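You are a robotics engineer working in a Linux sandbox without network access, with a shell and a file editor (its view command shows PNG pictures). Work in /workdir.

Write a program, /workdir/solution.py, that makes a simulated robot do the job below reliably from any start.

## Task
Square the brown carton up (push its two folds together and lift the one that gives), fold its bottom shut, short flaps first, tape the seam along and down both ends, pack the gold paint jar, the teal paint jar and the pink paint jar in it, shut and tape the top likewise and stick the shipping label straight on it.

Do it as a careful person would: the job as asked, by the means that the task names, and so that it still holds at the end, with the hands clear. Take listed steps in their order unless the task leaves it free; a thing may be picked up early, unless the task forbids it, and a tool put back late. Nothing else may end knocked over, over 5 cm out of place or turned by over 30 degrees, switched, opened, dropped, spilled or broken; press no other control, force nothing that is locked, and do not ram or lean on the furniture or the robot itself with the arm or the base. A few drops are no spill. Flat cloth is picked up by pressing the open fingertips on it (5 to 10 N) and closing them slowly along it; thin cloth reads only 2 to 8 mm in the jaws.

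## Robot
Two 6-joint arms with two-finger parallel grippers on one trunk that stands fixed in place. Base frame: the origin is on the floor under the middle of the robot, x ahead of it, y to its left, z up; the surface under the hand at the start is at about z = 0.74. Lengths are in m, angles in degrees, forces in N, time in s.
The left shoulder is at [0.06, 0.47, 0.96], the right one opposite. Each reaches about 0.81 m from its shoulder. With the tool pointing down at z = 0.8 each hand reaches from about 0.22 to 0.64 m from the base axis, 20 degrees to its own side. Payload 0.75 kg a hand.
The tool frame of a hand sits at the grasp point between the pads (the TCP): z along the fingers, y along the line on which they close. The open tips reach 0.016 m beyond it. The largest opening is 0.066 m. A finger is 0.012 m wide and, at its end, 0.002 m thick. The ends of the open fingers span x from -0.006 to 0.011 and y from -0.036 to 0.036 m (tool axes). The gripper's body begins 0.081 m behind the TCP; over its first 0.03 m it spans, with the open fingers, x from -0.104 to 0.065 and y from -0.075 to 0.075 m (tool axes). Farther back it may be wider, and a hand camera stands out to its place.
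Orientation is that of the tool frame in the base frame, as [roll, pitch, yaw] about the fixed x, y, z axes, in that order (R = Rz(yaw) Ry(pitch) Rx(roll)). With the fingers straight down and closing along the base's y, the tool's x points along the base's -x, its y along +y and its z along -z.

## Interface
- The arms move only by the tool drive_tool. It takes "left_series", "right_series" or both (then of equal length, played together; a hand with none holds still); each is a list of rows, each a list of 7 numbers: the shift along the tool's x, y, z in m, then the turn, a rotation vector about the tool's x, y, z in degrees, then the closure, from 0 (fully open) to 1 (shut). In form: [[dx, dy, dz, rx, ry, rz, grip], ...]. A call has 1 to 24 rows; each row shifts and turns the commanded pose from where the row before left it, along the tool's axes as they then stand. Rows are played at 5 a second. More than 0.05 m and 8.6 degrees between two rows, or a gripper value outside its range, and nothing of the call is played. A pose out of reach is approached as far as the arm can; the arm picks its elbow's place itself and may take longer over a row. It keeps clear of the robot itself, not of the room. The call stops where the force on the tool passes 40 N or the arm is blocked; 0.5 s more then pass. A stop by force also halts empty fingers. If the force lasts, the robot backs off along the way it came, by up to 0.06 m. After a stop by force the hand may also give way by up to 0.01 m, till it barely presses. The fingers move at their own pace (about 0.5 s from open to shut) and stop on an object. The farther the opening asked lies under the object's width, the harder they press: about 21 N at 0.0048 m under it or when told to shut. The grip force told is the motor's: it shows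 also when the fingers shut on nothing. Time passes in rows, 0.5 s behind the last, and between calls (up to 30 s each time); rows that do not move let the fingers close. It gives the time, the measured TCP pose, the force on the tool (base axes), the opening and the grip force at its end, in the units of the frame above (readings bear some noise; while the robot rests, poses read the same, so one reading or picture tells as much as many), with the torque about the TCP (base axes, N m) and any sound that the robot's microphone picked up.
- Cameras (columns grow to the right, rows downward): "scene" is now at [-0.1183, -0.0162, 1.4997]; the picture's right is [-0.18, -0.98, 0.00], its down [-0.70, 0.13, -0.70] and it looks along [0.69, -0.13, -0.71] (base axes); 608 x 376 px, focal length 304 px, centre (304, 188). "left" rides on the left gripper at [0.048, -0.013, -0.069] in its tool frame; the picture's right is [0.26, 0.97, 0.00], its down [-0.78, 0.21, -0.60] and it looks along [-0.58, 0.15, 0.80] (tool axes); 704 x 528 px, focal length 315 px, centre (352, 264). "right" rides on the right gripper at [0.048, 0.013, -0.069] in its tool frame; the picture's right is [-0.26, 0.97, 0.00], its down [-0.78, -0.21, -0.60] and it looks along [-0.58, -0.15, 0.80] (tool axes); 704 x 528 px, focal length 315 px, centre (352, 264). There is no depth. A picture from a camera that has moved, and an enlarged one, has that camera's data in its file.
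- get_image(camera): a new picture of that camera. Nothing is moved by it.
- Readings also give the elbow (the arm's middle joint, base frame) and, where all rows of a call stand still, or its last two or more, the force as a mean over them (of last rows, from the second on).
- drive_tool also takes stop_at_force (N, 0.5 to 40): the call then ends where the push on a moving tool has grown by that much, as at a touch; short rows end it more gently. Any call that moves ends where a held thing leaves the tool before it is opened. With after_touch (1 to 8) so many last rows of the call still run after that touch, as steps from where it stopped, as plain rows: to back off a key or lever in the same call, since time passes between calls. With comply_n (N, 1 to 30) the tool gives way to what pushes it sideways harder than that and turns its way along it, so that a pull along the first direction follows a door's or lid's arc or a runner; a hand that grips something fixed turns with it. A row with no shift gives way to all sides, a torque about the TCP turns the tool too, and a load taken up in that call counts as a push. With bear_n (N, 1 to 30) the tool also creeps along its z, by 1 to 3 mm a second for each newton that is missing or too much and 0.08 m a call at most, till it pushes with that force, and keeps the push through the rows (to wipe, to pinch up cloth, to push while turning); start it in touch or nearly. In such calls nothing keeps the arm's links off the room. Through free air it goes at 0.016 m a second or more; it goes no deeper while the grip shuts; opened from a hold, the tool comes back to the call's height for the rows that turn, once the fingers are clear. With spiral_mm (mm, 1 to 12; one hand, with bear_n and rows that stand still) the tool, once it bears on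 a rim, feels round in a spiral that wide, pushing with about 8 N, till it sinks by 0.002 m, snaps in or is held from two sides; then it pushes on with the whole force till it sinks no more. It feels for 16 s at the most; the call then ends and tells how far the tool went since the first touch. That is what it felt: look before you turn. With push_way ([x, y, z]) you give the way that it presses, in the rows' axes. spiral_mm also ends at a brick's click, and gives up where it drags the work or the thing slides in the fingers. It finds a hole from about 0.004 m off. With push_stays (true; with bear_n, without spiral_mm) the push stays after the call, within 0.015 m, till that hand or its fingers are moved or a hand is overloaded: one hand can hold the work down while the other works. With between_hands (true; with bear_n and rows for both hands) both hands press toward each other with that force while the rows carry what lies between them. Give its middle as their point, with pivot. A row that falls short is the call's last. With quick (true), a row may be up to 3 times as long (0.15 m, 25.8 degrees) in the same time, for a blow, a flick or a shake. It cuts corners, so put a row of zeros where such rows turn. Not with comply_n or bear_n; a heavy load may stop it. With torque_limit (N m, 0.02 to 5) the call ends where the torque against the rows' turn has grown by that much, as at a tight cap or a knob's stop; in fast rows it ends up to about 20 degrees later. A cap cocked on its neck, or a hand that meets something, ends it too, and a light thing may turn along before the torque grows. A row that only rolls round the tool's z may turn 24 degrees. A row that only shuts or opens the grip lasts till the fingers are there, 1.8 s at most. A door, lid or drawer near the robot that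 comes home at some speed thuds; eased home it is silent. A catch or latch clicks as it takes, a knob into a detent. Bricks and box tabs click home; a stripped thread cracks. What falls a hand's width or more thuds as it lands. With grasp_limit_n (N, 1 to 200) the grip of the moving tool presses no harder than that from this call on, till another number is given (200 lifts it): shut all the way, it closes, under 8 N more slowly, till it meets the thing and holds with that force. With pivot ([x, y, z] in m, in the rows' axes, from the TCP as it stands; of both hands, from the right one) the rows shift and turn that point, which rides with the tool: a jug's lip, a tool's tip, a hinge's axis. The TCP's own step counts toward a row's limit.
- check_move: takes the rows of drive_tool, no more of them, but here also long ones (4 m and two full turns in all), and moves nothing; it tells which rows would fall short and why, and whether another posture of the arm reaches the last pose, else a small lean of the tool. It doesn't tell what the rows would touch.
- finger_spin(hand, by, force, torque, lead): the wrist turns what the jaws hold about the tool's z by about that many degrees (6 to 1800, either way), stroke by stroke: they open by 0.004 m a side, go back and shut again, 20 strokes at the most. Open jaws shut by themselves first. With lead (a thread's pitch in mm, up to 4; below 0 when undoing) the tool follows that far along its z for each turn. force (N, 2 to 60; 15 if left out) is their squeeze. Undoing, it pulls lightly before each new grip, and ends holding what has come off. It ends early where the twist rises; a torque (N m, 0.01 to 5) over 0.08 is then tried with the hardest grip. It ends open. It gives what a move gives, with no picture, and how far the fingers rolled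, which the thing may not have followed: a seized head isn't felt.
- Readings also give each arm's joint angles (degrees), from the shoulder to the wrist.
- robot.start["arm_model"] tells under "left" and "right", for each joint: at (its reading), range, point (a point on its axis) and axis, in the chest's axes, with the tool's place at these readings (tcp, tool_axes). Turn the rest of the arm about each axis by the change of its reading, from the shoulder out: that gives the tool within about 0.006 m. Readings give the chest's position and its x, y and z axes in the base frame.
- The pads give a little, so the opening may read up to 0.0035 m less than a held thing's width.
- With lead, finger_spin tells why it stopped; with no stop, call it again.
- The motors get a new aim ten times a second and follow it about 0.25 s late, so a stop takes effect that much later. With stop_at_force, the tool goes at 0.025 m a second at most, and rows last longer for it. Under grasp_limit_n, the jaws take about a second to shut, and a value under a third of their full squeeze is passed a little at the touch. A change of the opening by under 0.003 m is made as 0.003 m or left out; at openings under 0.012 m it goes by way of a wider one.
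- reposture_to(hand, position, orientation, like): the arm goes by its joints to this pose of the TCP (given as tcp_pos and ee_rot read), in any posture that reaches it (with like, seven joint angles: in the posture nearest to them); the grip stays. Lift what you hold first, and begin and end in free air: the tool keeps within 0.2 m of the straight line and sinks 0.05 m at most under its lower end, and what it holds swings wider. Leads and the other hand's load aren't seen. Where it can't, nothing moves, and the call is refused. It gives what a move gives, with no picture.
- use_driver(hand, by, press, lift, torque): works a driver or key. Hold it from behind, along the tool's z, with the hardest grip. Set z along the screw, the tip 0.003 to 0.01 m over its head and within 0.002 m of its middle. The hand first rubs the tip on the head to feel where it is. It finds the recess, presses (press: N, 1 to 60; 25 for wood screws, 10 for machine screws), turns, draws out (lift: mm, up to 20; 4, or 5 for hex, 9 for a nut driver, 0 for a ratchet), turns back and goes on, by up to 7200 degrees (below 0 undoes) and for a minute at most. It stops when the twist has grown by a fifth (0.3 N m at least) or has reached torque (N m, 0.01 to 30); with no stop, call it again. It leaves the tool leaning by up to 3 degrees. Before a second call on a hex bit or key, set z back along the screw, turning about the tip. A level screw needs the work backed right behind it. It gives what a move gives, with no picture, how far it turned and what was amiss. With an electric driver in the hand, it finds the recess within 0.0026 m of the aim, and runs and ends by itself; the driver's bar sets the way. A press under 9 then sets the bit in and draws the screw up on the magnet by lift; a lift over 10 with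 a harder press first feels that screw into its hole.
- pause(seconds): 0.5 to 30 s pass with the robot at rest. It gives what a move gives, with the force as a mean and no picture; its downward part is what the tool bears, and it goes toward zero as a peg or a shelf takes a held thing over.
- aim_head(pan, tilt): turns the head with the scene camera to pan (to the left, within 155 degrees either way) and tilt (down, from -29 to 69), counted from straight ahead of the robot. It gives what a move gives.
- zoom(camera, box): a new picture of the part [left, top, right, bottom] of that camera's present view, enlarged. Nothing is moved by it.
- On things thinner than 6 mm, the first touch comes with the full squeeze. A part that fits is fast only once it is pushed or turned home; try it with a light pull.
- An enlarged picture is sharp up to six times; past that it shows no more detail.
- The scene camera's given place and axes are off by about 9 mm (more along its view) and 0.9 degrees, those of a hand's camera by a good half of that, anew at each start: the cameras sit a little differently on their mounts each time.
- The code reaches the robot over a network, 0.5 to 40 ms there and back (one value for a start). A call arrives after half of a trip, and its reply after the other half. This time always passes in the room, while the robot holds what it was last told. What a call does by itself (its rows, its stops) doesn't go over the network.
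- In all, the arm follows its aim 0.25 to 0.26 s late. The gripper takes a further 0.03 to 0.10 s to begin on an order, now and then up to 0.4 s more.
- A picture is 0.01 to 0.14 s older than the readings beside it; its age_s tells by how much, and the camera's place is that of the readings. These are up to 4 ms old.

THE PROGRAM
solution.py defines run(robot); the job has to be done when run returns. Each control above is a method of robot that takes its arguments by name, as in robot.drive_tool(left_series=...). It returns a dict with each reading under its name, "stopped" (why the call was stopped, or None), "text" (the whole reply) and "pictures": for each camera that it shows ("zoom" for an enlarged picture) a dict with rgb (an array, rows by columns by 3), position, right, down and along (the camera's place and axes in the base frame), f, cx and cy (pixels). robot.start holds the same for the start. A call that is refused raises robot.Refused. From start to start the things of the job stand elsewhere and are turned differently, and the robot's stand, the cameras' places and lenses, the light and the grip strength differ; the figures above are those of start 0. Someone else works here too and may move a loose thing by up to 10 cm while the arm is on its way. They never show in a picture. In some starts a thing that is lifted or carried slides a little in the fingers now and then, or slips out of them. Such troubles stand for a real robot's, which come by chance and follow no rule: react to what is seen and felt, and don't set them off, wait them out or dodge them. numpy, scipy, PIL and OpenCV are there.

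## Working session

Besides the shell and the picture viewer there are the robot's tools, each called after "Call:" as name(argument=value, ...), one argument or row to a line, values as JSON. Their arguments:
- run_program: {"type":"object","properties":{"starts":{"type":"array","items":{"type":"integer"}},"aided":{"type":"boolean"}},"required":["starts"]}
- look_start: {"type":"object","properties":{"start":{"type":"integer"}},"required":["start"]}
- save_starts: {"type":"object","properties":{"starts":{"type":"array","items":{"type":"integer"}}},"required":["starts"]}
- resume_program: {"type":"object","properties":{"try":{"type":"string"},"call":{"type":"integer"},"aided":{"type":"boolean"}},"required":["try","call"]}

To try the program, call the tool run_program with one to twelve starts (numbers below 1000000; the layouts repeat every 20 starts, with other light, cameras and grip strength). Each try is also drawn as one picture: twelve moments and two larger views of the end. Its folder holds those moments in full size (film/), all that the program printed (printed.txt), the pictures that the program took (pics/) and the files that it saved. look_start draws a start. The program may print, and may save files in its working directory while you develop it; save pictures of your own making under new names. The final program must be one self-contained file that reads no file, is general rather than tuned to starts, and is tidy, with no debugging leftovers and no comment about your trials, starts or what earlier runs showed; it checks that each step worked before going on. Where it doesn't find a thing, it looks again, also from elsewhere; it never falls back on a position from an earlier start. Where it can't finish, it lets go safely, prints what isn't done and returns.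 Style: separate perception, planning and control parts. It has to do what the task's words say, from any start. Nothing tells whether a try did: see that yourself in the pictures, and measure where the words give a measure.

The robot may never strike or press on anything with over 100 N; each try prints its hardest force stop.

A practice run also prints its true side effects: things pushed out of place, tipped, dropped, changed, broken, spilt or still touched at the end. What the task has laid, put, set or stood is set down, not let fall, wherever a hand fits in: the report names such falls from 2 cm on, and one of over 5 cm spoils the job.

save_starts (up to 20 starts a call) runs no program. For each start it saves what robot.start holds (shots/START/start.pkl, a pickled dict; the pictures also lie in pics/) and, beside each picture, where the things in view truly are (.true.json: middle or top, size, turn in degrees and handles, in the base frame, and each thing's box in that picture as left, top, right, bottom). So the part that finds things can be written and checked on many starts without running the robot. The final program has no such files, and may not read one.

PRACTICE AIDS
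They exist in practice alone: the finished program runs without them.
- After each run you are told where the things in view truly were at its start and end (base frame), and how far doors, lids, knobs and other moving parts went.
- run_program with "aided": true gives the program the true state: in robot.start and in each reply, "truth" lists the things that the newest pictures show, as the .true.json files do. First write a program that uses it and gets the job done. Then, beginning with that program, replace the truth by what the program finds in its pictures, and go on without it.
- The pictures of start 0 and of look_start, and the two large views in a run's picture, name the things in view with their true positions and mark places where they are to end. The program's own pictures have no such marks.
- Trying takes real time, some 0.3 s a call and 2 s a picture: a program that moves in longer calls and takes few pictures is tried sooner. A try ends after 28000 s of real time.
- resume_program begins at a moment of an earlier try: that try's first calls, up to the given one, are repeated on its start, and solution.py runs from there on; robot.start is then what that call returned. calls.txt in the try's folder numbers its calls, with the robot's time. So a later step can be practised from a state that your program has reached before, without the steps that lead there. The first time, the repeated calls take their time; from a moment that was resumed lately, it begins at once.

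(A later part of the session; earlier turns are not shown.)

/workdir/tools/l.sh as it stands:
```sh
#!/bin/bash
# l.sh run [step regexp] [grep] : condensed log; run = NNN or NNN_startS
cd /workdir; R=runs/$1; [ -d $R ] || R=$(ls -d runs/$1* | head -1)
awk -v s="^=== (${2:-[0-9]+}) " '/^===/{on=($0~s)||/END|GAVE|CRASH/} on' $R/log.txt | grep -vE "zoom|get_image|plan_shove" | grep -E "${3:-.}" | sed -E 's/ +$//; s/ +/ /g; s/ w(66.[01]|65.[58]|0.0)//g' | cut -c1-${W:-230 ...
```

Call:
run_program(
  starts=[66,123,142,144,147,148,150,151,154,155,159,160],
  aided=true,
)

```text
start 66: the program ran to its end; ended at 1202 s after 652 calls; force stops 0; side effects: none; picture: runs/117_start66/film.png
truly, at the start (base frame, m): brown carton middle [0.368, -0.191, 0.742], turned -72.0 degrees; gold paint jar middle [0.335, -0.01, 0.772], turned -80.0 degrees; brown carton inside top [0.328, -0.204, 0.818], turned -72.0 degrees; teal paint jar middle [0.349, 0.176, 0.772], turned 82.0 degrees; pink paint jar middle [0.419, 0.08, 0.772], turned -131.0 degrees; shipping label middle [0.548, 0.093, 0.815], turned -92.0 degrees; brown carton left wall middle [0.357, -0.157, 0.748], turned to 2.0 degrees (shut 90.0, open 0.0); brown carton left bottom flap middle [0.279, -0.184, 0.748], turned to 0.0 degrees (shut 90.0, open 0.0); brown carton front bottom flap middle [0.286, -0.218, 0.742], turned to 0.0 degrees (shut 90.0, open 0.0); brown carton left top flap middle [0.435, -0.131, 0.748], turned to 0.0 degrees (shut 90.0, open 0.0); brown carton back wall middle [0.415, -0.333, 0.751], turned to 178.0 degrees (shut 90.0, open 0.0); brown carton front top flap middle [0.45, -0.163, 0.742], turned to 0.0 degrees (shut 90.0, open 0.0); purple t-shirt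 middle [0.399, 0.303, 0.761], its own corners (two of the hem, then the upper outer ends) [[0.356, 0.295, 0.745], [0.342, 0.322, 0.742], [0.385, 0.258, 0.741], [0.342, 0.377, 0.741]], the middle of its top edge [0.438, 0.292, 0.746], 27% lying open; brown carton back bottom flap middle [0.334, -0.36, 0.751], turned to 0.0 degrees (shut 90.0, open 0.0); brown carton back top flap middle [0.497, -0.306, 0.751], turned to 0.0 degrees (shut 90.0, open 0.0); label feeder middle [0.574, 0.092, 0.777], turned -92.0 degrees
truly, at the end (base frame, m): brown carton middle [0.429, -0.042, 0.79], turned -37.0 degrees; gold paint jar middle [0.413, -0.063, 0.776], turned -24.0 degrees; teal paint jar middle [0.353, -0.144, 0.775], turned 155.0 degrees; pink paint jar middle [0.388, -0.111, 0.775], turned -86.0 degrees; shipping label middle [0.399, -0.077, 0.84], turned -128.0 degrees
truly, parts that move: brown carton left wall turns from 90 (shut) to 0 (open) degrees: 2 at the start, 2 to 134.5 on the way, 88.4 at the end; brown carton left bottom flap turns from 90 (shut) to 0 (open) degrees: 0 at the start, -9.9 to 172 on the way, 89.7 at the end; brown carton front bottom flap turns from 90 (shut) to 0 (open) degrees: 0 at the start, -1.5 to 90.4 on the way, 89.9 at the end; brown carton left top flap turns from 90 (shut) to 0 (open) degrees: 0 at the start, -7 to 172 on the way, 90.9 at the end; brown carton back wall turns from 90 (shut) to 0 (open) degrees: 178 at the start, 45.5 to 178 on the way, 91.6 at the end; brown carton front top flap turns from 90 (shut) to 0 (open) degrees: 0 at the start, -1.5 to 90.4 on the way, 90.3 at the end; brown carton back bottom flap turns from 90 (shut) to 0 (open) degrees: 0 at the start, -1.5 to 90 on the way, 89.9 at the end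; brown carton back top flap turns from 90 (shut) to 0 (open) degrees: 0 at the start, -0.2 to 90.4 on the way, 89.7 at the end
Trying to move the pink jar aside: the jar was moved.
Trying to square the carton: the carton is not square.

start 123: the program ran to its end; ended at 1251 s after 676 calls; force stops 0; side effects: none; picture: runs/117_start123/film.png
truly, at the start (base frame, m): brown carton middle [0.384, -0.034, 0.742], turned -114.0 degrees; gold paint jar middle [0.442, 0.161, 0.772], turned 173.0 degrees; brown carton inside top [0.345, -0.016, 0.818], turned -114.0 degrees; teal paint jar middle [0.394, 0.262, 0.772], turned -50.0 degrees; pink paint jar middle [0.309, 0.227, 0.772], turned 51.0 degrees; shipping label middle [0.557, 0.248, 0.815], turned -104.0 degrees; brown carton left wall middle [0.398, -0.001, 0.748], turned to 2.0 degrees (shut 90.0, open 0.0); brown carton left bottom flap middle [0.323, 0.032, 0.748], turned to 0.0 degrees (shut 90.0, open 0.0); brown carton front bottom flap middle [0.305, 0.002, 0.742], turned to 0.0 degrees (shut 90.0, open 0.0); brown carton left top flap middle [0.473, -0.035, 0.748], turned to 0.0 degrees (shut 90.0, open 0.0); brown carton front top flap middle [0.463, -0.069, 0.742], turned to 0.0 degrees (shut 90.0, open 0.0); brown carton back wall middle [0.323, -0.17, 0.751], turned to 178.0 degrees (shut 90.0, open 0.0); brown carton back bottom flap middle [0.244, -0.135, 0.751], turned to 0.0 degrees (shut 90.0, open 0.0); brown carton back top flap middle [0.402, -0.206, 0.751], turned to 0.0 degrees (shut 90.0, open 0.0); carton leaflet middle [0.636, -0.09, 0.873], turned -91.0 degrees; purple t-shirt middle [0.349, 0.453, 0.761], its own corners (two of the hem, then the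 upper outer ends) [[0.306, 0.445, 0.745], [0.292, 0.472, 0.742], [0.335, 0.408, 0.741], [0.292, 0.527, 0.741]], the middle of its top edge [0.388, 0.442, 0.746], 27% lying open
truly, at the end (base frame, m): brown carton middle [0.394, -0.061, 0.79], turned -41.0 degrees; gold paint jar middle [0.377, -0.08, 0.776], turned -97.0 degrees; teal paint jar middle [0.309, -0.156, 0.775], turned 8.0 degrees; pink paint jar middle [0.349, -0.13, 0.775], turned 112.0 degrees; shipping label middle [0.358, -0.092, 0.842], turned -129.0 degrees
truly, parts that move: brown carton left wall turns from 90 (shut) to 0 (open) degrees: 2 at the start, 2 to 134.3 on the way, 89.1 at the end; brown carton left bottom flap turns from 90 (shut) to 0 (open) degrees: 0 at the start, -7.2 to 170.6 on the way, 97.2 at the end; brown carton front bottom flap turns from 90 (shut) to 0 (open) degrees: 0 at the start, -1.5 to 90.9 on the way, 89.9 at the end; brown carton left top flap turns from 90 (shut) to 0 (open) degrees: 0 at the start, -8.6 to 172 on the way, 93.2 at the end; brown carton front top flap turns from 90 (shut) to 0 (open) degrees: 0 at the start, -1.7 to 90.7 on the way, 90.5 at the end; brown carton back wall turns from 90 (shut) to 0 (open) degrees: 178 at the start, 45.7 to 178 on the way, 90.9 at the end; brown carton back bottom flap turns from 90 (shut) to 0 (open) degrees: 0 at the start, -1.5 to 91 on the way, 89.9 at the end; brown carton back top flap turns from 90 (shut) to 0 (open) degrees: 0 at the start, -0.8 to 90.3 on the way, 89.7 at the end

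start 142: the program ran to its end; ended at 1179 s after 629 calls; force stops 0; side effects: none; picture: runs/117_start142/film.png
truly, at the start (base frame, m): brown carton middle [0.378, -0.175, 0.742], turned -90.0 degrees; gold paint jar middle [0.423, 0.154, 0.772], turned 150.0 degrees; brown carton inside top [0.336, -0.175, 0.818], turned -90.0 degrees; teal paint jar middle [0.307, 0.054, 0.772], turned 155.0 degrees; pink paint jar middle [0.405, -0.013, 0.772], turned -124.0 degrees; shipping label middle [0.52, 0.08, 0.815], turned -90.0 degrees; brown carton back wall middle [0.378, -0.325, 0.751], turned to 178.0 degrees (shut 90.0, open 0.0); brown carton back bottom flap middle [0.292, -0.325, 0.751], turned to 0.0 degrees (shut 90.0, open 0.0); brown carton back top flap middle [0.464, -0.325, 0.751], turned to 0.0 degrees (shut 90.0, open 0.0); brown carton left wall middle [0.378, -0.14, 0.748], turned to 2.0 degrees (shut 90.0, open 0.0); label feeder middle [0.546, 0.08, 0.777], turned -90.0 degrees; brown carton front bottom flap middle [0.292, -0.175, 0.742], turned to 0.0 degrees (shut 90.0, open 0.0); purple t-shirt middle [0.349, 0.303, 0.761], its own corners (two of the hem, then the upper outer ends) [[0.306, 0.295, 0.745], [0.292, 0.322, 0.742], [0.335, 0.258, 0.741], [0.292, 0.376, 0.741]], the middle of its top edge [0.388, 0.292, 0.746], 27% lying open; brown carton front top flap middle [0.464, -0.175, 0.742], turned to 0.0 degrees (shut 90.0, open 0.0); brown carton left bottom flap middle [0.296, -0.14, 0.748], turned to 0.0 degrees (shut 90.0, open 0.0); brown carton left top flap middle [0.46, -0.14, 0.748], turned to 0.0 degrees (shut 90.0, open 0.0)
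truly, at the end (base frame, m): brown carton middle [0.414, -0.06, 0.79], turned -39.0 degrees; gold paint jar middle [0.397, -0.082, 0.776], turned -68.0 degrees; teal paint jar middle [0.332, -0.158, 0.775], turned -124.0 degrees; pink paint jar middle [0.368, -0.123, 0.775], turned -42.0 degrees; shipping label middle [0.389, -0.098, 0.84], turned -129.0 degrees
truly, parts that move: brown carton back wall turns from 90 (shut) to 0 (open) degrees: 178 at the start, 48.4 to 178 on the way, 90.4 at the end; brown carton back bottom flap turns from 90 (shut) to 0 (open) degrees: 0 at the start, 0 to 90.3 on the way, 89.9 at the end; brown carton back top flap turns from 90 (shut) to 0 (open) degrees: 0 at the start, -1.8 to 90.4 on the way, 89.7 at the end; brown carton left wall turns from 90 (shut) to 0 (open) degrees: 2 at the start, 2 to 131.6 on the way, 89.6 at the end; brown carton front bottom flap turns from 90 (shut) to 0 (open) degrees: 0 at the start, 0 to 90.3 on the way, 89.9 at the end; brown carton front top flap turns from 90 (shut) to 0 (open) degrees: 0 at the start, -0.9 to 90.4 on the way, 90.4 at the end; brown carton left bottom flap turns from 90 (shut) to 0 (open) degrees: 0 at the start, -8.9 to 172 on the way, 89.7 at the end; brown carton left top flap turns from 90 (shut) to 0 (open) degrees: 0 at the start, -7.7 to 172 on the way, 91.2 at the end

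start 144: the program ran to its end; ended at 1247 s after 657 calls; force stops 0; side effects: none; picture: runs/117_start144/film.png
truly, at the start (base frame, m): brown carton middle [0.328, -0.14, 0.742], turned -77.0 degrees; gold paint jar middle [0.354, 0.198, 0.772], turned 76.0 degrees; brown carton inside top [0.287, -0.15, 0.818], turned -77.0 degrees; teal paint jar middle [0.25, 0.099, 0.772], turned -153.0 degrees; pink paint jar middle [0.356, 0.043, 0.772], turned -96.0 degrees; shipping label middle [0.473, 0.154, 0.815], turned -84.0 degrees; brown carton left top flap middle [0.401, -0.088, 0.748], turned to 0.0 degrees (shut 90.0, open 0.0); brown carton front top flap middle [0.412, -0.121, 0.742], turned to 0.0 degrees (shut 90.0, open 0.0); brown carton left wall middle [0.32, -0.106, 0.748], turned to 2.0 degrees (shut 90.0, open 0.0); brown carton back top flap middle [0.445, -0.268, 0.751], turned to 0.0 degrees (shut 90.0, open 0.0); brown carton back wall middle [0.361, -0.287, 0.751], turned to 178.0 degrees (shut 90.0, open 0.0); brown carton left bottom flap middle [0.24, -0.124, 0.748], turned to 0.0 degrees (shut 90.0, open 0.0); brown carton front bottom flap middle [0.244, -0.159, 0.742], turned to 0.0 degrees (shut 90.0, open 0.0); carton leaflet middle [0.632, -0.168, 0.873], turned -93.0 degrees; brown carton back bottom flap middle [0.276, -0.305, 0.751], turned to 0.0 degrees (shut 90.0, open 0.0); label feeder middle [0.499, 0.157, 0.777], turned -84.0 degrees
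truly, at the end (base frame, m): brown carton middle [0.397, -0.061, 0.79], turned -39.0 degrees; gold paint jar middle [0.38, -0.081, 0.775], turned -163.0 degrees; teal paint jar middle [0.313, -0.157, 0.776], turned -71.0 degrees; pink paint jar middle [0.352, -0.123, 0.775], turned -59.0 degrees; shipping label middle [0.363, -0.093, 0.84], turned -129.0 degrees
truly, parts that move: brown carton left top flap turns from 90 (shut) to 0 (open) degrees: 0 at the start, -7 to 172 on the way, 102.8 at the end; brown carton front top flap turns from 90 (shut) to 0 (open) degrees: 0 at the start, -1.7 to 90.9 on the way, 90.8 at the end; brown carton left wall turns from 90 (shut) to 0 (open) degrees: 2 at the start, 2 to 135 on the way, 90.9 at the end; brown carton back top flap turns from 90 (shut) to 0 (open) degrees: 0 at the start, -0.3 to 90.9 on the way, 90.1 at the end; brown carton back wall turns from 90 (shut) to 0 (open) degrees: 178 at the start, 45 to 178 on the way, 89.1 at the end; brown carton left bottom flap turns from 90 (shut) to 0 (open) degrees: 0 at the start, -6.8 to 172 on the way, 89.7 at the end; brown carton front bottom flap turns from 90 (shut) to 0 (open) degrees: 0 at the start, 0 to 90.5 on the way, 89.9 at the end; brown carton back bottom flap turns from 90 (shut) to 0 (open) degrees: 0 at the start, 0 to 90.5 on the way, 89.9 at the end

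start 147: the program ran to its end; ended at 1223 s after 652 calls; force stops 0; side effects: none; picture: runs/117_start147/film.png
truly, at the start (base frame, m): brown carton middle [0.383, -0.165, 0.742], turned -100.0 degrees; gold paint jar middle [0.291, 0.005, 0.772], turned 151.0 degrees; brown carton inside top [0.341, -0.157, 0.818], turned -100.0 degrees; teal paint jar middle [0.441, 0.114, 0.772], turned -15.0 degrees; pink paint jar middle [0.451, 0.014, 0.772], turned -36.0 degrees; shipping label middle [0.567, 0.008, 0.815], turned -98.0 degrees; brown carton back wall middle [0.356, -0.312, 0.751], turned to 178.0 degrees (shut 90.0, open 0.0); brown carton back top flap middle [0.441, -0.327, 0.751], turned to 0.0 degrees (shut 90.0, open 0.0); brown carton front top flap middle [0.468, -0.18, 0.742], turned to 0.0 degrees (shut 90.0, open 0.0); brown carton left wall middle [0.389, -0.13, 0.748], turned to 2.0 degrees (shut 90.0, open 0.0); brown carton left top flap middle [0.47, -0.145, 0.748], turned to 0.0 degrees (shut 90.0, open 0.0); brown carton back bottom flap middle [0.271, -0.297, 0.751], turned to 0.0 degrees (shut 90.0, open 0.0); carton leaflet middle [0.632, -0.294, 0.873], turned -89.0 degrees; brown carton front bottom flap middle [0.298, -0.149, 0.742], turned to 0.0 degrees (shut 90.0, open 0.0); purple t-shirt middle [0.349, 0.253, 0.761], its own corners (two of the hem, then the upper outer ends) [[0.306, 0.245, 0.745], [0.292, 0.272, 0.742], [0.335, 0.208, 0.741], [0.292, 0.326, 0.741]], the middle of its top edge [0.388, 0.242, 0.746], 27% lying open; brown carton left bottom flap middle [0.308, -0.115, 0.748], turned to 0.0 degrees (shut 90.0, open 0.0)
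truly, at the end (base frame, m): brown carton middle [0.413, -0.056, 0.79], turned -37.0 degrees; gold paint jar middle [0.393, -0.078, 0.776], turned -84.0 degrees; teal paint jar middle [0.334, -0.156, 0.775], turned 45.0 degrees; pink paint jar middle [0.372, -0.124, 0.775], turned 34.0 degrees; shipping label middle [0.378, -0.089, 0.841], turned -125.0 degrees
truly, parts that move: brown carton back wall turns from 90 (shut) to 0 (open) degrees: 178 at the start, 47.1 to 178 on the way, 89.5 at the end; brown carton back top flap turns from 90 (shut) to 0 (open) degrees: 0 at the start, -0.9 to 89.9 on the way, 89.2 at the end; brown carton front top flap turns from 90 (shut) to 0 (open) degrees: 0 at the start, -2.6 to 90.3 on the way, 90.3 at the end; brown carton left wall turns from 90 (shut) to 0 (open) degrees: 2 at the start, 2 to 132.9 on the way, 90.5 at the end; brown carton left top flap turns from 90 (shut) to 0 (open) degrees: 0 at the start, -7.6 to 172 on the way, 90 at the end; brown carton back bottom flap turns from 90 (shut) to 0 (open) degrees: 0 at the start, -5.4 to 90.4 on the way, 89.9 at the end; brown carton front bottom flap turns from 90 (shut) to 0 (open) degrees: 0 at the start, -1.4 to 90 on the way, 89.9 at the end; brown carton left bottom flap turns from 90 (shut) to 0 (open) degrees: 0 at the start, -10.1 to 172 on the way, 89.7 at the end
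Trying to fold the bottom's short flaps: a short flap was not pinched.

start 148: the program ran to its end; ended at 1194 s after 627 calls; force stops 0; side effects: none; picture: runs/117_start148/film.png
truly, at the start (base frame, m): brown carton middle [0.424, -0.06, 0.742], turned -99.0 degrees; gold paint jar middle [0.356, 0.224, 0.772], turned 163.0 degrees; brown carton inside top [0.383, -0.053, 0.818], turned -99.0 degrees; teal paint jar middle [0.45, 0.155, 0.772], turned -125.0 degrees; pink paint jar middle [0.459, 0.326, 0.772], turned -110.0 degrees; shipping label middle [0.59, 0.205, 0.815], turned -54.0 degrees; brown carton left bottom flap middle [0.348, -0.012, 0.748], turned to 0.0 degrees (shut 90.0, open 0.0); brown carton front bottom flap middle [0.339, -0.046, 0.742], turned to 0.0 degrees (shut 90.0, open 0.0); brown carton left wall middle [0.43, -0.025, 0.748], turned to 2.0 degrees (shut 90.0, open 0.0); brown carton back bottom flap middle [0.315, -0.194, 0.751], turned to 0.0 degrees (shut 90.0, open 0.0); brown carton back wall middle [0.4, -0.208, 0.751], turned to 178.0 degrees (shut 90.0, open 0.0); brown carton left top flap middle [0.511, -0.039, 0.748], turned to 0.0 degrees (shut 90.0, open 0.0); brown carton front top flap middle [0.509, -0.074, 0.742], turned to 0.0 degrees (shut 90.0, open 0.0); brown carton back top flap middle [0.485, -0.222, 0.751], turned to 0.0 degrees (shut 90.0, open 0.0); purple t-shirt middle [0.399, 0.453, 0.761], its own corners (two of the hem, then the upper outer ends) [[0.356, 0.445, 0.745], [0.342, 0.472, 0.742], [0.385, 0.408, 0.741], [0.342, 0.526, 0.741]], the middle of its top edge [0.438, 0.442, 0.746], 27% lying open; carton leaflet middle [0.677, -0.095, 0.873], turned -91.0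 degrees
truly, at the end (base frame, m): brown carton middle [0.426, -0.05, 0.79], turned -35.0 degrees; gold paint jar middle [0.406, -0.07, 0.775], turned -86.0 degrees; teal paint jar middle [0.349, -0.152, 0.775], turned -45.0 degrees; pink paint jar middle [0.384, -0.117, 0.775], turned -84.0 degrees; shipping label middle [0.4, -0.086, 0.84], turned -126.0 degrees
truly, parts that move: brown carton left bottom flap turns from 90 (shut) to 0 (open) degrees: 0 at the start, -10.2 to 172 on the way, 98.6 at the end; brown carton front bottom flap turns from 90 (shut) to 0 (open) degrees: 0 at the start, -1.2 to 91 on the way, 90 at the end; brown carton left wall turns from 90 (shut) to 0 (open) degrees: 2 at the start, 2 to 135 on the way, 89.2 at the end; brown carton back bottom flap turns from 90 (shut) to 0 (open) degrees: 0 at the start, -1.5 to 90.9 on the way, 90 at the end; brown carton back wall turns from 90 (shut) to 0 (open) degrees: 178 at the start, 45 to 178 on the way, 90.8 at the end; brown carton left top flap turns from 90 (shut) to 0 (open) degrees: 0 at the start, -8.8 to 172 on the way, 93.6 at the end; brown carton front top flap turns from 90 (shut) to 0 (open) degrees: 0 at the start, -0.5 to 90.6 on the way, 90.5 at the end; brown carton back top flap turns from 90 (shut) to 0 (open) degrees: 0 at the start, -0.9 to 90.5 on the way, 89.9 at the end
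Trying to square the carton: the carton is not square.

start 150: the program ran to its end; ended at 470 s after 225 calls; force stops 0; side effects: none; picture: runs/117_start150/film.png
truly, at the start (base frame, m): brown carton middle [0.402, 0.021, 0.742], turned -88.0 degrees; gold paint jar middle [0.402, 0.213, 0.772], turned -104.0 degrees; brown carton inside top [0.36, 0.02, 0.818], turned -88.0 degrees; teal paint jar middle [0.441, 0.288, 0.772], turned -21.0 degrees; pink paint jar middle [0.544, 0.166, 0.772], turned 41.0 degrees; shipping label middle [0.601, 0.278, 0.815], turned -87.0 degrees; brown carton left bottom flap middle [0.319, 0.054, 0.748], turned to 0.0 degrees (shut 90.0, open 0.0); brown carton front bottom flap middle [0.316, 0.019, 0.742], turned to 0.0 degrees (shut 90.0, open 0.0); brown carton left wall middle [0.401, 0.056, 0.748], turned to 2.0 degrees (shut 90.0, open 0.0); brown carton back bottom flap middle [0.32, -0.131, 0.751], turned to 0.0 degrees (shut 90.0, open 0.0); brown carton back wall middle [0.406, -0.129, 0.751], turned to 178.0 degrees (shut 90.0, open 0.0); brown carton left top flap middle [0.484, 0.058, 0.748], turned to 0.0 degrees (shut 90.0, open 0.0); brown carton front top flap middle [0.488, 0.023, 0.742], turned to 0.0 degrees (shut 90.0, open 0.0); brown carton back top flap middle [0.492, -0.127, 0.751], turned to 0.0 degrees (shut 90.0, open 0.0); purple t-shirt middle [0.449, 0.453, 0.761], its own corners (two of the hem, then the upper outer ends) [[0.406, 0.445, 0.745], [0.392, 0.472, 0.742], [0.435, 0.408, 0.741], [0.392, 0.527, 0.741]], the middle of its top edge [0.488, 0.442, 0.746], 27% lying open; label feeder middle [0.627, 0.279, 0.777], turned -87.0 degrees
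truly, at the end (base frame, m): brown carton middle [0.457, -0.311, 0.864], turned -20.0 degrees; brown carton inside top [0.484, -0.239, 0.906], turned -20.0 degrees; pink paint jar middle [0.474, 0.64, 0.772], turned 94.0 degrees; shipping label middle [0.601, 0.278, 0.815], turned -87.0 degrees
truly, parts that move: brown carton left bottom flap turns from 90 (shut) to 0 (open) degrees: 0 at the start, -15.8 to 1.5 on the way, -11.4 at the end; brown carton front bottom flap turns from 90 (shut) to 0 (open) degrees: 0 at the start, -1.4 to 1.6 on the way, 1.4 at the end; brown carton left wall turns from 90 (shut) to 0 (open) degrees: 2 at the start, 2 to 130.9 on the way, 67 at the end; brown carton back bottom flap turns from 90 (shut) to 0 (open) degrees: 0 at the start, 0 to 0.7 on the way, 0.7 at the end; brown carton back wall turns from 90 (shut) to 0 (open) degrees: 178 at the start, 49.1 to 178 on the way, 113 at the end; brown carton left top flap turns from 90 (shut) to 0 (open) degrees: 0 at the start, -1.5 to 0.5 on the way, 0.5 at the end; brown carton front top flap turns from 90 (shut) to 0 (open) degrees: 0 at the start, -0.4 to 10.6 on the way, 1 at the end; brown carton back top flap turns from 90 (shut) to 0 (open) degrees: 0 at the start, -0.5 to 3.1 on the way, 0.6 at the end
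Trying to square the carton: the carton is not square.
Trying to fold the bottom's short flaps: a short flap was not pinched.
Trying to fold the bottom's short flaps: a short flap was not pinched.
Trying to fold the bottom's short flaps: a short flap was not pinched.
Trying to fold the bottom's short flaps: a short flap was not pinched.

start 151: the program ran to its end; ended at 1244 s after 662 calls; force stops 0; side effects: none; picture: runs/117_start151/film.png
truly, at the start (base frame, m): brown carton middle [0.478, -0.075, 0.742], turned -90.0 degrees; gold paint jar middle [0.506, 0.213, 0.772], turned 55.0 degrees; brown carton inside top [0.436, -0.075, 0.818], turned -90.0 degrees; teal paint jar middle [0.361, 0.187, 0.772], turned 16.0 degrees; pink paint jar middle [0.463, 0.09, 0.772], turned -39.0 degrees; shipping label middle [0.62, 0.18, 0.815], turned -90.0 degrees; brown carton left bottom flap middle [0.396, -0.04, 0.748], turned to 0.0 degrees (shut 90.0, open 0.0); brown carton front bottom flap middle [0.392, -0.075, 0.742], turned to 0.0 degrees (shut 90.0, open 0.0); brown carton back bottom flap middle [0.392, -0.225, 0.751], turned to 0.0 degrees (shut 90.0, open 0.0); brown carton left wall middle [0.478, -0.04, 0.748], turned to 2.0 degrees (shut 90.0, open 0.0); brown carton back wall middle [0.478, -0.225, 0.751], turned to 178.0 degrees (shut 90.0, open 0.0); purple t-shirt middle [0.449, 0.403, 0.761], its own corners (two of the hem, then the upper outer ends) [[0.406, 0.395, 0.745], [0.392, 0.422, 0.742], [0.435, 0.358, 0.741], [0.392, 0.476, 0.741]], the middle of its top edge [0.488, 0.392, 0.746], 27% lying open; brown carton left top flap middle [0.56, -0.04, 0.748], turned to 0.0 degrees (shut 90.0, open 0.0);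 brown carton front top flap middle [0.564, -0.075, 0.742], turned to 0.0 degrees (shut 90.0, open 0.0); label feeder middle [0.646, 0.18, 0.777], turned -90.0 degrees; brown carton back top flap middle [0.564, -0.225, 0.751], turned to 0.0 degrees (shut 90.0, open 0.0)
truly, at the end (base frame, m): brown carton middle [0.434, -0.041, 0.79], turned -40.0 degrees; teal paint jar middle [0.35, -0.138, 0.775], turned 85.0 degrees; pink paint jar middle [0.387, -0.107, 0.775], turned 28.0 degrees; shipping label middle [0.397, -0.071, 0.841], turned -129.0 degrees
truly, parts that move: brown carton left bottom flap turns from 90 (shut) to 0 (open) degrees: 0 at the start, -7.3 to 169.3 on the way, 95.5 at the end; brown carton front bottom flap turns from 90 (shut) to 0 (open) degrees: 0 at the start, 0 to 90.5 on the way, 89.9 at the end; brown carton back bottom flap turns from 90 (shut) to 0 (open) degrees: 0 at the start, 0 to 91 on the way, 89.9 at the end; brown carton left wall turns from 90 (shut) to 0 (open) degrees: 2 at the start, 2 to 132.5 on the way, 89.7 at the end; brown carton back wall turns from 90 (shut) to 0 (open) degrees: 178 at the start, 47.5 to 178 on the way, 90.3 at the end; brown carton left top flap turns from 90 (shut) to 0 (open) degrees: 0 at the start, -6.9 to 172 on the way, 91.3 at the end; brown carton front top flap turns from 90 (shut) to 0 (open) degrees: 0 at the start, -2.1 to 90.4 on the way, 90.4 at the end; brown carton back top flap turns from 90 (shut) to 0 (open) degrees: 0 at the start, 0 to 90 on the way, 89.3 at the end
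Trying to stand the carton up: the carton is not in the hand.

start 154: the program ran to its end; ended at 1220 s after 662 calls; force stops 0; side effects: none; picture: runs/117_start154/film.png
truly, at the start (base frame, m): brown carton middle [0.378, -0.125, 0.742], turned -90.0 degrees; gold paint jar middle [0.285, 0.065, 0.772], turned -83.0 degrees; brown carton inside top [0.336, -0.125, 0.818], turned -90.0 degrees; teal paint jar middle [0.323, 0.197, 0.772], turned 6.0 degrees; pink paint jar middle [0.405, 0.152, 0.772], turned 20.0 degrees; shipping label middle [0.52, 0.13, 0.815], turned -90.0 degrees; purple t-shirt middle [0.349, 0.353, 0.761], its own corners (two of the hem, then the upper outer ends) [[0.306, 0.345, 0.745], [0.292, 0.372, 0.742], [0.335, 0.308, 0.741], [0.292, 0.426, 0.741]], the middle of its top edge [0.388, 0.342, 0.746], 27% lying open; brown carton left bottom flap middle [0.296, -0.09, 0.748], turned to 0.0 degrees (shut 90.0, open 0.0); brown carton front bottom flap middle [0.292, -0.125, 0.742], turned to 0.0 degrees (shut 90.0, open 0.0); label feeder middle [0.546, 0.13, 0.777], turned -90.0 degrees; brown carton left wall middle [0.378, -0.09, 0.748], turned to 2.0 degrees (shut 90.0, open 0.0); brown carton back bottom flap middle [0.292, -0.275, 0.751], turned to 0.0 degrees (shut 90.0, open 0.0); brown carton left top flap middle [0.46, -0.09, 0.748], turned to 0.0 degrees (shut 90.0, open 0.0); brown carton back wall middle [0.378, -0.275, 0.751], turned to 178.0 degrees (shut 90.0, open 0.0); brown carton front top flap middle [0.464, -0.125, 0.742], turned to 0.0 degrees (shut 90.0, open 0.0); folded teal t-shirt middle [0.6, 0.371, 0.77], turned -89.0 degrees
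truly, at the end (base frame, m): brown carton middle [0.401, -0.062, 0.79], turned -39.0 degrees; teal paint jar middle [0.315, -0.155, 0.775], turned 97.0 degrees; pink paint jar middle [0.356, -0.131, 0.775], turned 82.0 degrees; shipping label middle [0.363, -0.097, 0.84], turned -127.0 degrees
truly, parts that move: brown carton left bottom flap turns from 90 (shut) to 0 (open) degrees: 0 at the start, -10.8 to 172 on the way, 89.7 at the end; brown carton front bottom flap turns from 90 (shut) to 0 (open) degrees: 0 at the start, 0 to 90.2 on the way, 90 at the end; brown carton left wall turns from 90 (shut) to 0 (open) degrees: 2 at the start, 2 to 133.5 on the way, 90 at the end; brown carton back bottom flap turns from 90 (shut) to 0 (open) degrees: 0 at the start, 0 to 90.6 on the way, 90 at the end; brown carton left top flap turns from 90 (shut) to 0 (open) degrees: 0 at the start, -7.7 to 172 on the way, 95.5 at the end; brown carton back wall turns from 90 (shut) to 0 (open) degrees: 178 at the start, 46.5 to 178 on the way, 90 at the end; brown carton front top flap turns from 90 (shut) to 0 (open) degrees: 0 at the start, -2.3 to 90.6 on the way, 90.6 at the end; brown carton back top flap turns from 90 (shut) to 0 (open) degrees: 0 at the start, 0 to 90.4 on the way, 89.8 at the end

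start 155: the program ran to its end; ended at 1270 s after 680 calls; force stops 0; side effects: none; picture: runs/117_start155/film.png
truly, at the start (base frame, m): brown carton middle [0.376, -0.257, 0.742], turned -94.0 degrees; gold paint jar middle [0.358, -0.052, 0.772], turned -14.0 degrees; brown carton inside top [0.334, -0.255, 0.818], turned -94.0 degrees; teal paint jar middle [0.417, 0.106, 0.772], turned 7.0 degrees; pink paint jar middle [0.443, -0.057, 0.772], turned 130.0 degrees; shipping label middle [0.587, 0.064, 0.815], turned -83.0 degrees; brown carton back top flap middle [0.453, -0.412, 0.751], turned to 0.0 degrees (shut 90.0, open 0.0); brown carton back wall middle [0.366, -0.407, 0.751], turned to 178.0 degrees (shut 90.0, open 0.0); brown carton front top flap middle [0.462, -0.263, 0.742], turned to 0.0 degrees (shut 90.0, open 0.0); brown carton left top flap middle [0.46, -0.228, 0.748], turned to 0.0 degrees (shut 90.0, open 0.0); brown carton left wall middle [0.378, -0.222, 0.748], turned to 2.0 degrees (shut 90.0, open 0.0); carton leaflet middle [0.678, -0.278, 0.873], turned -89.0 degrees; brown carton back bottom flap middle [0.28, -0.402, 0.751], turned to 0.0 degrees (shut 90.0, open 0.0); purple t-shirt middle [0.399, 0.253, 0.761], its own corners (two of the hem, then the upper outer ends) [[0.356, 0.245, 0.745], [0.342, 0.272, 0.742], [0.385, 0.208, 0.741], [0.342, 0.326, 0.741]], the middle of its top edge [0.438, 0.242, 0.746], 27% lying open; brown carton front bottom flap middle [0.29, -0.252, 0.742], turned to 0.0 degrees (shut 90.0, open 0.0); brown carton left bottom flap middle [0.296, -0.217, 0.748], turned to 0.0 degrees (shut 90.0, open 0.0)
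truly, at the end (base frame, m): brown carton middle [0.428, -0.048, 0.79], turned -36.0 degrees; gold paint jar middle [0.409, -0.067, 0.776], turned 63.0 degrees; teal paint jar middle [0.345, -0.145, 0.775], turned 74.0 degrees; pink paint jar middle [0.379, -0.111, 0.775], turned -141.0 degrees; shipping label middle [0.395, -0.081, 0.841], turned -126.0 degrees
truly, parts that move: brown carton back top flap turns from 90 (shut) to 0 (open) degrees: 0 at the start, -0.7 to 90 on the way, 89.2 at the end; brown carton back wall turns from 90 (shut) to 0 (open) degrees: 178 at the start, 49.6 to 178 on the way, 88.4 at the end; brown carton front top flap turns from 90 (shut) to 0 (open) degrees: 0 at the start, -0.7 to 90.6 on the way, 90.5 at the end; brown carton left top flap turns from 90 (shut) to 0 (open) degrees: 0 at the start, -6.7 to 172 on the way, 96.2 at the end; brown carton left wall turns from 90 (shut) to 0 (open) degrees: 2 at the start, 2 to 130.4 on the way, 91.6 at the end; brown carton back bottom flap turns from 90 (shut) to 0 (open) degrees: 0 at the start, -1.2 to 90.4 on the way, 89.9 at the end; brown carton front bottom flap turns from 90 (shut) to 0 (open) degrees: 0 at the start, -1.3 to 90 on the way, 89.9 at the end; brown carton left bottom flap turns from 90 (shut) to 0 (open) degrees: 0 at the start, -9.4 to 172 on the way, 89.7 at the end
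Trying to square the carton: the carton is not square.
Trying to shut and tape the top: the tape gun is not in the hand.

start 159: the program ran to its end; ended at 1213 s after 652 calls; force stops 0; side effects: none; picture: runs/117_start159/film.png
truly, at the start (base frame, m): brown carton middle [0.412, -0.256, 0.742], turned -92.0 degrees; gold paint jar middle [0.484, 0.011, 0.772], turned 166.0 degrees; brown carton inside top [0.369, -0.254, 0.818], turned -92.0 degrees; teal paint jar middle [0.323, 0.04, 0.772], turned -159.0 degrees; pink paint jar middle [0.318, -0.069, 0.772], turned -52.0 degrees; shipping label middle [0.612, 0.053, 0.815], turned -103.0 degrees; brown carton left bottom flap middle [0.331, -0.217, 0.748], turned to 0.0 degrees (shut 90.0, open 0.0); brown carton left wall middle [0.413, -0.221, 0.748], turned to 2.0 degrees (shut 90.0, open 0.0); brown carton front bottom flap middle [0.325, -0.252, 0.742], turned to 0.0 degrees (shut 90.0, open 0.0); brown carton left top flap middle [0.495, -0.224, 0.748], turned to 0.0 degrees (shut 90.0, open 0.0); brown carton front top flap middle [0.498, -0.259, 0.742], turned to 0.0 degrees (shut 90.0, open 0.0); brown carton back bottom flap middle [0.32, -0.402, 0.751], turned to 0.0 degrees (shut 90.0, open 0.0); brown carton back wall middle [0.406, -0.405, 0.751], turned to 178.0 degrees (shut 90.0, open 0.0); brown carton back top flap middle [0.492, -0.409, 0.751], turned to 0.0 degrees (shut 90.0, open 0.0); carton leaflet middle [0.668, -0.262, 0.873], turned -90.0 degrees; purple t-shirt middle [0.399, 0.253, 0.761], its own corners (two of the hem, then the upper outer ends) [[0.356, 0.245, 0.745], [0.342, 0.272, 0.742], [0.385, 0.208, 0.741], [0.342, 0.327, 0.741]],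 the middle of its top edge [0.438, 0.242, 0.746], 27% lying open
truly, at the end (base frame, m): brown carton middle [0.429, -0.042, 0.79], turned -33.0 degrees; gold paint jar middle [0.414, -0.063, 0.776], turned 8.0 degrees; teal paint jar middle [0.354, -0.145, 0.775], turned -91.0 degrees; pink paint jar middle [0.387, -0.111, 0.775], turned -4.0 degrees; shipping label middle [0.399, -0.078, 0.841], turned -122.0 degrees
truly, parts that move: brown carton left bottom flap turns from 90 (shut) to 0 (open) degrees: 0 at the start, -8.4 to 172 on the way, 97.7 at the end; brown carton left wall turns from 90 (shut) to 0 (open) degrees: 2 at the start, 2 to 132.8 on the way, 92.4 at the end; brown carton front bottom flap turns from 90 (shut) to 0 (open) degrees: 0 at the start, 0 to 90.6 on the way, 89.9 at the end; brown carton left top flap turns from 90 (shut) to 0 (open) degrees: 0 at the start, -6.9 to 172 on the way, 101.5 at the end; brown carton front top flap turns from 90 (shut) to 0 (open) degrees: 0 at the start, -0.5 to 90.6 on the way, 90.6 at the end; brown carton back bottom flap turns from 90 (shut) to 0 (open) degrees: 0 at the start, 0 to 90.6 on the way, 89.9 at the end; brown carton back wall turns from 90 (shut) to 0 (open) degrees: 178 at the start, 47.2 to 178 on the way, 87.7 at the end; brown carton back top flap turns from 90 (shut) to 0 (open) degrees: 0 at the start, -0.3 to 90.6 on the way, 89.9 at the end
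Trying to move the pink jar aside: the jar was moved.

start 160: the program ran to its end; ended at 1234 s after 657 calls; force stops 0; side effects: none; picture: runs/117_start160/film.png
truly, at the start (base frame, m): brown carton middle [0.302, -0.197, 0.742], turned -87.0 degrees; gold paint jar middle [0.435, 0.032, 0.772], turned -5.0 degrees; brown carton inside top [0.26, -0.199, 0.818], turned -87.0 degrees; teal paint jar middle [0.349, 0.06, 0.772], turned 4.0 degrees; pink paint jar middle [0.36, -0.034, 0.772], turned -32.0 degrees; shipping label middle [0.536, 0.032, 0.815], turned -88.0 degrees; purple t-shirt middle [0.349, 0.253, 0.761], its own corners (two of the hem, then the upper outer ends) [[0.306, 0.245, 0.745], [0.292, 0.272, 0.742], [0.335, 0.208, 0.741], [0.292, 0.326, 0.741]], the middle of its top edge [0.388, 0.242, 0.746], 27% lying open; brown carton back top flap middle [0.396, -0.342, 0.751], turned to 0.0 degrees (shut 90.0, open 0.0); brown carton back wall middle [0.309, -0.346, 0.751], turned to 178.0 degrees (shut 90.0, open 0.0); label feeder middle [0.562, 0.032, 0.777], turned -88.0 degrees; carton leaflet middle [0.637, -0.276, 0.873], turned -94.0 degrees; brown carton front top flap middle [0.388, -0.192, 0.742], turned to 0.0 degrees (shut 90.0, open 0.0); brown carton back bottom flap middle [0.223, -0.351, 0.751], turned to 0.0 degrees (shut 90.0, open 0.0); brown carton left top flap middle [0.382, -0.157, 0.748], turned to 0.0 degrees (shut 90.0, open 0.0); brown carton left wall middle [0.3, -0.162, 0.748], turned to 2.0 degrees (shut 90.0, open 0.0); brown carton left bottom flap middle [0.217, -0.166, 0.748], turned to 0.0 degrees (shut 90.0, open 0.0)
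truly, at the end (base frame, m): brown carton middle [0.466, -0.077, 0.79], turned -54.0 degrees; gold paint jar middle [0.444, -0.09, 0.775], turned 14.0 degrees; teal paint jar middle [0.359, -0.144, 0.775], turned 80.0 degrees; pink paint jar middle [0.403, -0.125, 0.775], turned 25.0 degrees; shipping label middle [0.444, -0.1, 0.84], turned -146.0 degrees
truly, parts that move: brown carton back top flap turns from 90 (shut) to 0 (open) degrees: 0 at the start, -1.7 to 90.5 on the way, 89.7 at the end; brown carton back wall turns from 90 (shut) to 0 (open) degrees: 178 at the start, 45 to 178 on the way, 89 at the end; brown carton front top flap turns from 90 (shut) to 0 (open) degrees: 0 at the start, -0.4 to 90.6 on the way, 90.5 at the end; brown carton back bottom flap turns from 90 (shut) to 0 (open) degrees: 0 at the start, -0.3 to 90.5 on the way, 90 at the end; brown carton left top flap turns from 90 (shut) to 0 (open) degrees: 0 at the start, -7.8 to 172 on the way, 93.3 at the end; brown carton left wall turns from 90 (shut) to 0 (open) degrees: 2 at the start, 2 to 135 on the way, 91 at the end; brown carton left bottom flap turns from 90 (shut) to 0 (open) degrees: 0 at the start, -6.1 to 172 on the way, 97.8 at the end; brown carton front bottom flap turns from 90 (shut) to 0 (open) degrees: 0 at the start, -0.9 to 91.1 on the way, 90 at the end
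Trying to move the pink jar aside: the jar was moved.
```

```bash
cd /workdir; W=230 tools/l.sh 117_start150 "5|6|7" | head -64
```

```text
=== 5 stand the carton up (after call 98, t=168.1, real 300)
>> saw carton [399 -31] h2.2 roll-90 sk34.8 fl0 ERR [-9 0 2] h-0.2 sk-2.4
#101 shove:1815 |r p[450 -341 1129] e[-1 -2 0] F[-11 -4 -6] w65.7 || C[408 -31 803] hrt[3 -90 0] sk37
#102 shove:1815 |r p[244 -38 916] e[0 0 2] F[1 2 4] w65.7 || C[408 -31 804] hrt[2 -90 0] sk37
#105 shove:1818 |r p[264 -35 916] e[0 1 1] F[-2 0 -7] w65.7 || C[409 -31 804] hrt[3 -90 0] sk37
#106 shove:1819 |r p[351 -638 1190] e[-1 4 0] F[8 -3 9] w65.7 ||
#107 shove:1819 |r p[257 -701 1208] e[0 2 0] F[5 -5 8] w65.7
>> saw carton [400 -30] h2.2 roll-90 sk35.1 fl0 ERR [-9 1 1] h-0.3 sk-2.1
>> plan_standing C[382 -5]h28 strain 0.00 (0s)
#111 stand_up:1830 |l p[188 825 1366] e[1 0 0] F[-2 0 -4]
#112 stand_up:1830 |l p[454 315 1129] e[0 0 0] F[-8 7 -6] || C[409 -31 804] hrt[3 -90 0] sk37
#113 stand_up:1830 |l p[243 47 868] e[-1 0 -1] F[1 -2 4]
#114 stand_up:1831 |l p[255 54 850] e[0 1 -1] F[-1 -2 3]
#117 stand_up:1834 |l p[291 73 900] e[0 -1 -3] F[0 -3 -6] w2.7 || C[405 -43 846] hrt[3 -75 -2] sk17
#118 stand_up:1837 |l p[336 102 1006] e[-3 -1 23] r[-3 -1 -1] F[8 -6 26] w3.4 || C[389 -12 877] hrt[19 -24 0] sk21 ftf=11 lbf=-12
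#119 stand_up:1839 |l p[340 102 1034] e[1 0 -4] F[-11 10 -6] w65.7 || C[429 7 864] hrt[34 0 0] sk28
#120 stand_up:1840 |l p[270 532 1222] e[1 2 -2] F[6 4 7] w65.7 ||
>> saw carton [426 7] h34.4 roll0 sk28.4 fl0 ERR [-3 0 -1] h0.6 sk0.9
=== 6 square the carton (after call 123, t=228.3, real 391)
>> saw carton [426 6] h34.0 roll0 sk28.8 fl0 ERR [-3 -1 -1] h0.2 sk1.2
>> plan_taping C[378 -80]h54 strain 0.14 (1s)
>> plan_overbending C[381 -50]h-8 strain 0.00 (0s)
#126 set_square:1855 |l p[449 258 1093] e[1 1 1] F[-9 5 -6] w65.7 |r p[544 -281 1103] e[1 0 1] F[-12 -6 -8] w65.7 || C[429 7 864] hrt[34 0 0] sk28
#127 set_square:1855 |l p[361 115 1022] e[-1 0 2] F[0 -1 5] w65.7 |r p[475 -104 1031] e[-2 -1 12] F[9 7 5] w65.7
#128 set_square:1856 |l p[362 113 1006] e[0 1 0] F[2 -1 4] w65.7 |r p[478 -101 1002] e[-2 0 -3] F[-3 -2 1] w65.7
#129 set_square:1857 |r p[482 -101 1005] e[1 0 0] F[-11 -10 -6] w65.7
#132 set_square:1859 |l p[363 105 960] e[-1 0 -2] F[-2 4 4] w2.7 |r p[500 -99 960] e[7 -7 -2] F[3 -2 4] w3.0 || C[431 2 864] hrt[36 0 0] sk33 lbf=-5 rbf=-5
#133 set_square:1862 |l p[345 56 961] e[0 2 -4] F[9 -12 1] w3.0 |r p[421 -172 967] e[3 -3 1] F[-9 -7 -2] w3.0 || C[383 -63 868] hrt[15 1 0] sk-38 lbf=-8 rbf=-4
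#134 set_square:1862 |l p[280 -11 960] e[-1 0 -1] F[-7 16 -4] w2.7 |r p[481 -146 964] e[3 -2 2] F[15 8 1] w2.7 || C[380 -84 866] hrt[58 1 0] sk5 lbf=-8 rbf=-4
#135 set_square:1864 |l p[273 -6 1021] e[0 0 0] F[1 0 -5] |r p[475 -164 1022] e[1 0 3] F[-1 1 -6] || C[378 -84 864] hrt[57 0 0] sk6
#136 set_square:1865 |l p[336 664 1199] e[0 -1 -1] F[8 5 6] |r p[380 -636 1217] e[-2 2 0] F[6 -5 8] ||
#137 set_square:1865 |l p[265 701 1208] e[-1 -1 -1] F[5 5 6] |r p[335 -667 1230] e[-1 1 -1] F[6 -5 7]
>> saw carton [370 -83] h57.5 roll0 sk7.5 fl0 ERR [-7 1 -1] h0.2 sk1.4
>> SAYS Trying to square the carton: the carton is not square.
>> saw carton [370 -83] h57.5 roll0 sk8.2 fl0 ERR [-7 1 -1] h0.2 sk2.2
>> plan_taping C[378 -80]h54 strain 0.14 (1s)
>> plan_overbending C[381 -50]h-12 strain 0.00 (0s)
#144 set_square:1855 |l p[359 62 1075] e[1 0 2] F[-8 12 -8] |r p[498 -236 1072] e[0 -2 -1] F[-11 -5 -5] || C[378 -84 864] hrt[57 0 0] sk6
#145 set_square:1855 |l p[263 -11 1024] e[-2 1 3] F[7 -14 4] |r p[469 -163 1019] e[0 0 0] F[2 1 5]
#146 set_square:1856 |l p[265 -14 1006] e[-1 0 -1] F[1 -1 4] |r p[470 -158 1005] e[0 0 1] F[3 1 4]
#149 set_square:1859 |l p[269 -18 958] e[-3 1 -4] F[-4 5 2] w3.0 |r p[477 -146 960] e[4 -4 -2] F[1 -3 0] w3.0 || C[377 -90 874] hrt[56 0 6] sk8 lbf=-3 rbf=-9
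#150 set_square:1862 |l p[339 48 964] e[-1 -1 -1] F[8 -14 1] w2.7 |r p[422 -167 966] e[-1 1 0] F[-10 -4 -3] w3.0 || C[386 -69 880] hrt[14 -4 6] sk-41 lbf=-6 rbf=-14
#151 set_square:1862 |l p[279 -11 961] e[-2 0 0] F[-7 14 -3] w2.7 |r p[479 -146 962] e[1 -3 0] F[16 9 1] w2.7 || C[384 -88 876] hrt[53 1 6] sk0 lbf=-4 rbf=-10
#152 set_square:1864 |l p[274 -6 1022] e[0 -1 2] F[3 -8 -1] w65.7 |r p[474 -164 1020] e[-1 0 1] F[-2 0 -6] || C[385 -94 864] hrt[55 0 0] sk2 rbf=-6
#153 set_square:1865 |l p[335 664 1199] e[-1 0 -1] F[7 3 3] w65.7 |r p[381 -637 1218] e[-1 1 1] F[8 -3 8] ||
#154 set_square:1865 |l p[266 701 1208] e[0 -1 0] F[6 5 7] w65.7 |r p[336 -666 1232] e[0 2 1] F[6 -5 8]
>> saw carton [378 -94] h55.2 roll0 sk3.8 fl0 ERR [-6 0 -1] h0.1 sk2.0
=== 7 fold the bottom's short flaps (after call 158, t=299.8, real 510)
>> saw carton [378 -94] h55.6 roll0 sk3.8 fl0 ERR [-6 0 -1] h0.4 sk2.0
#161 fold_shorts:1909 |l p[323 734 1254] e[-1 -1 -2] F[-1 -2 -4] w44.5 |r p[321 -611 1219] e[-1 1 0] F[-1 2 -6] w44.8
#162 fold_shorts:1909 |l p[401 54 1086] e[0 0 2] F[-8 10 -5] w44.5 |r p[502 -241 1083] e[-1 -1 -1] F[-16 -5 -7] w44.8 || C[385 -94 864] hrt[55 0 0] sk2 rbf=-6
#163 fold_shorts:1909 |l p[275 -45 1041] e[-1 -1 3] F[2 0 4] w44.5 |r p[481 -144 1039] e[0 0 0] F[-18 -9 -8] w44.8
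#164 fold_shorts:1910 |l p[274 -44 1017] e[-2 0 -2] F[1 -1 4] w44.5 |r p[481 -144 1020] e[0 0 2] F[19 9 6] w44.8
#167 fold_shorts:1913 |l p[324 -83 920] e[0 -1 2] F[-1 2 -5] w44.5 |r p[433 -106 918] e[1 0 0] F[0 1 -5] w44.8 || C[425 -119 864] hrt[59 0 0] sk3 rbf=5
#168 fold_shorts:1913 |l p[313 -74 999] e[-1 0 2] F[1 -1 -5] w44.5 |r p[443 -115 998] e[1 0 1] F[-2 -1 -6] w44.8 || C[425 -120 864] hrt[59 0 0] sk3 rbf=5
#169 fold_shorts:1915 |l p[284 -51 978] e[0 -1 0] F[12 -22 4] w65.7 |r p[474 -138 978] e[0 0 0] F[2 3 4] || C[418 -117 864] hrt[58 0 0] sk5 rbf=5
#170 fold_shorts:1916 |l p[287 -49 917] e[8 -3 19] r[-2 -2 0] F[12 -17 7] w3.4 |r p[480 -139 906] e[2 2 8] F[-10 -7 5] || C[400 -96 864] hrt[57 0 0] sk11 btf=3 rbf=-28
#171 fold_shorts:1919 |l p[287 -49 1014] e[-1 4 1] F[0 0 -6] |r p[468 -135 1013] e[0 -1 0] F[-1 -2 -6] || C[413 -108 864] hrt[56 0 0] sk12 rbf=-12
#172 fold_shorts:1920 |l p[357 607 1197] e[2 0 0] F[7 4 6] |r p[354 -660 1203] e[-1 2 -1] F[7 -4 9] ||
#173 fold_shorts:1920 |l p[294 650 1205] e[1 1 1] F[6 5 7] |r p[296 -690 1215] e[1 1 0] F[6 -4 8]
>> SAYS Trying to fold the bottom's short flaps: a short flap was not pinched.
>> saw carton [409 -108] h56.8 roll0 sk12.8 fl0 ERR [-5 0 -1] h0.7 sk1.0
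#178 fold_shorts:1909 |l p[488 147 1116] e[1 2 1] F[-9 7 -5] w44.8 |r p[521 -325 1111] e[-2 0 -1] F[-15 -3 -8] w44.8 || C[413 -108 864] hrt[56 0 0] sk12 rbf=-12
#179 fold_shorts:1909 |l p[303 -58 1043] e[0 0 5] F[1 -2 3] w44.8 |r p[513 -158 1037] e[-1 0 -1] F[-18 -9 -8] w44.8
```

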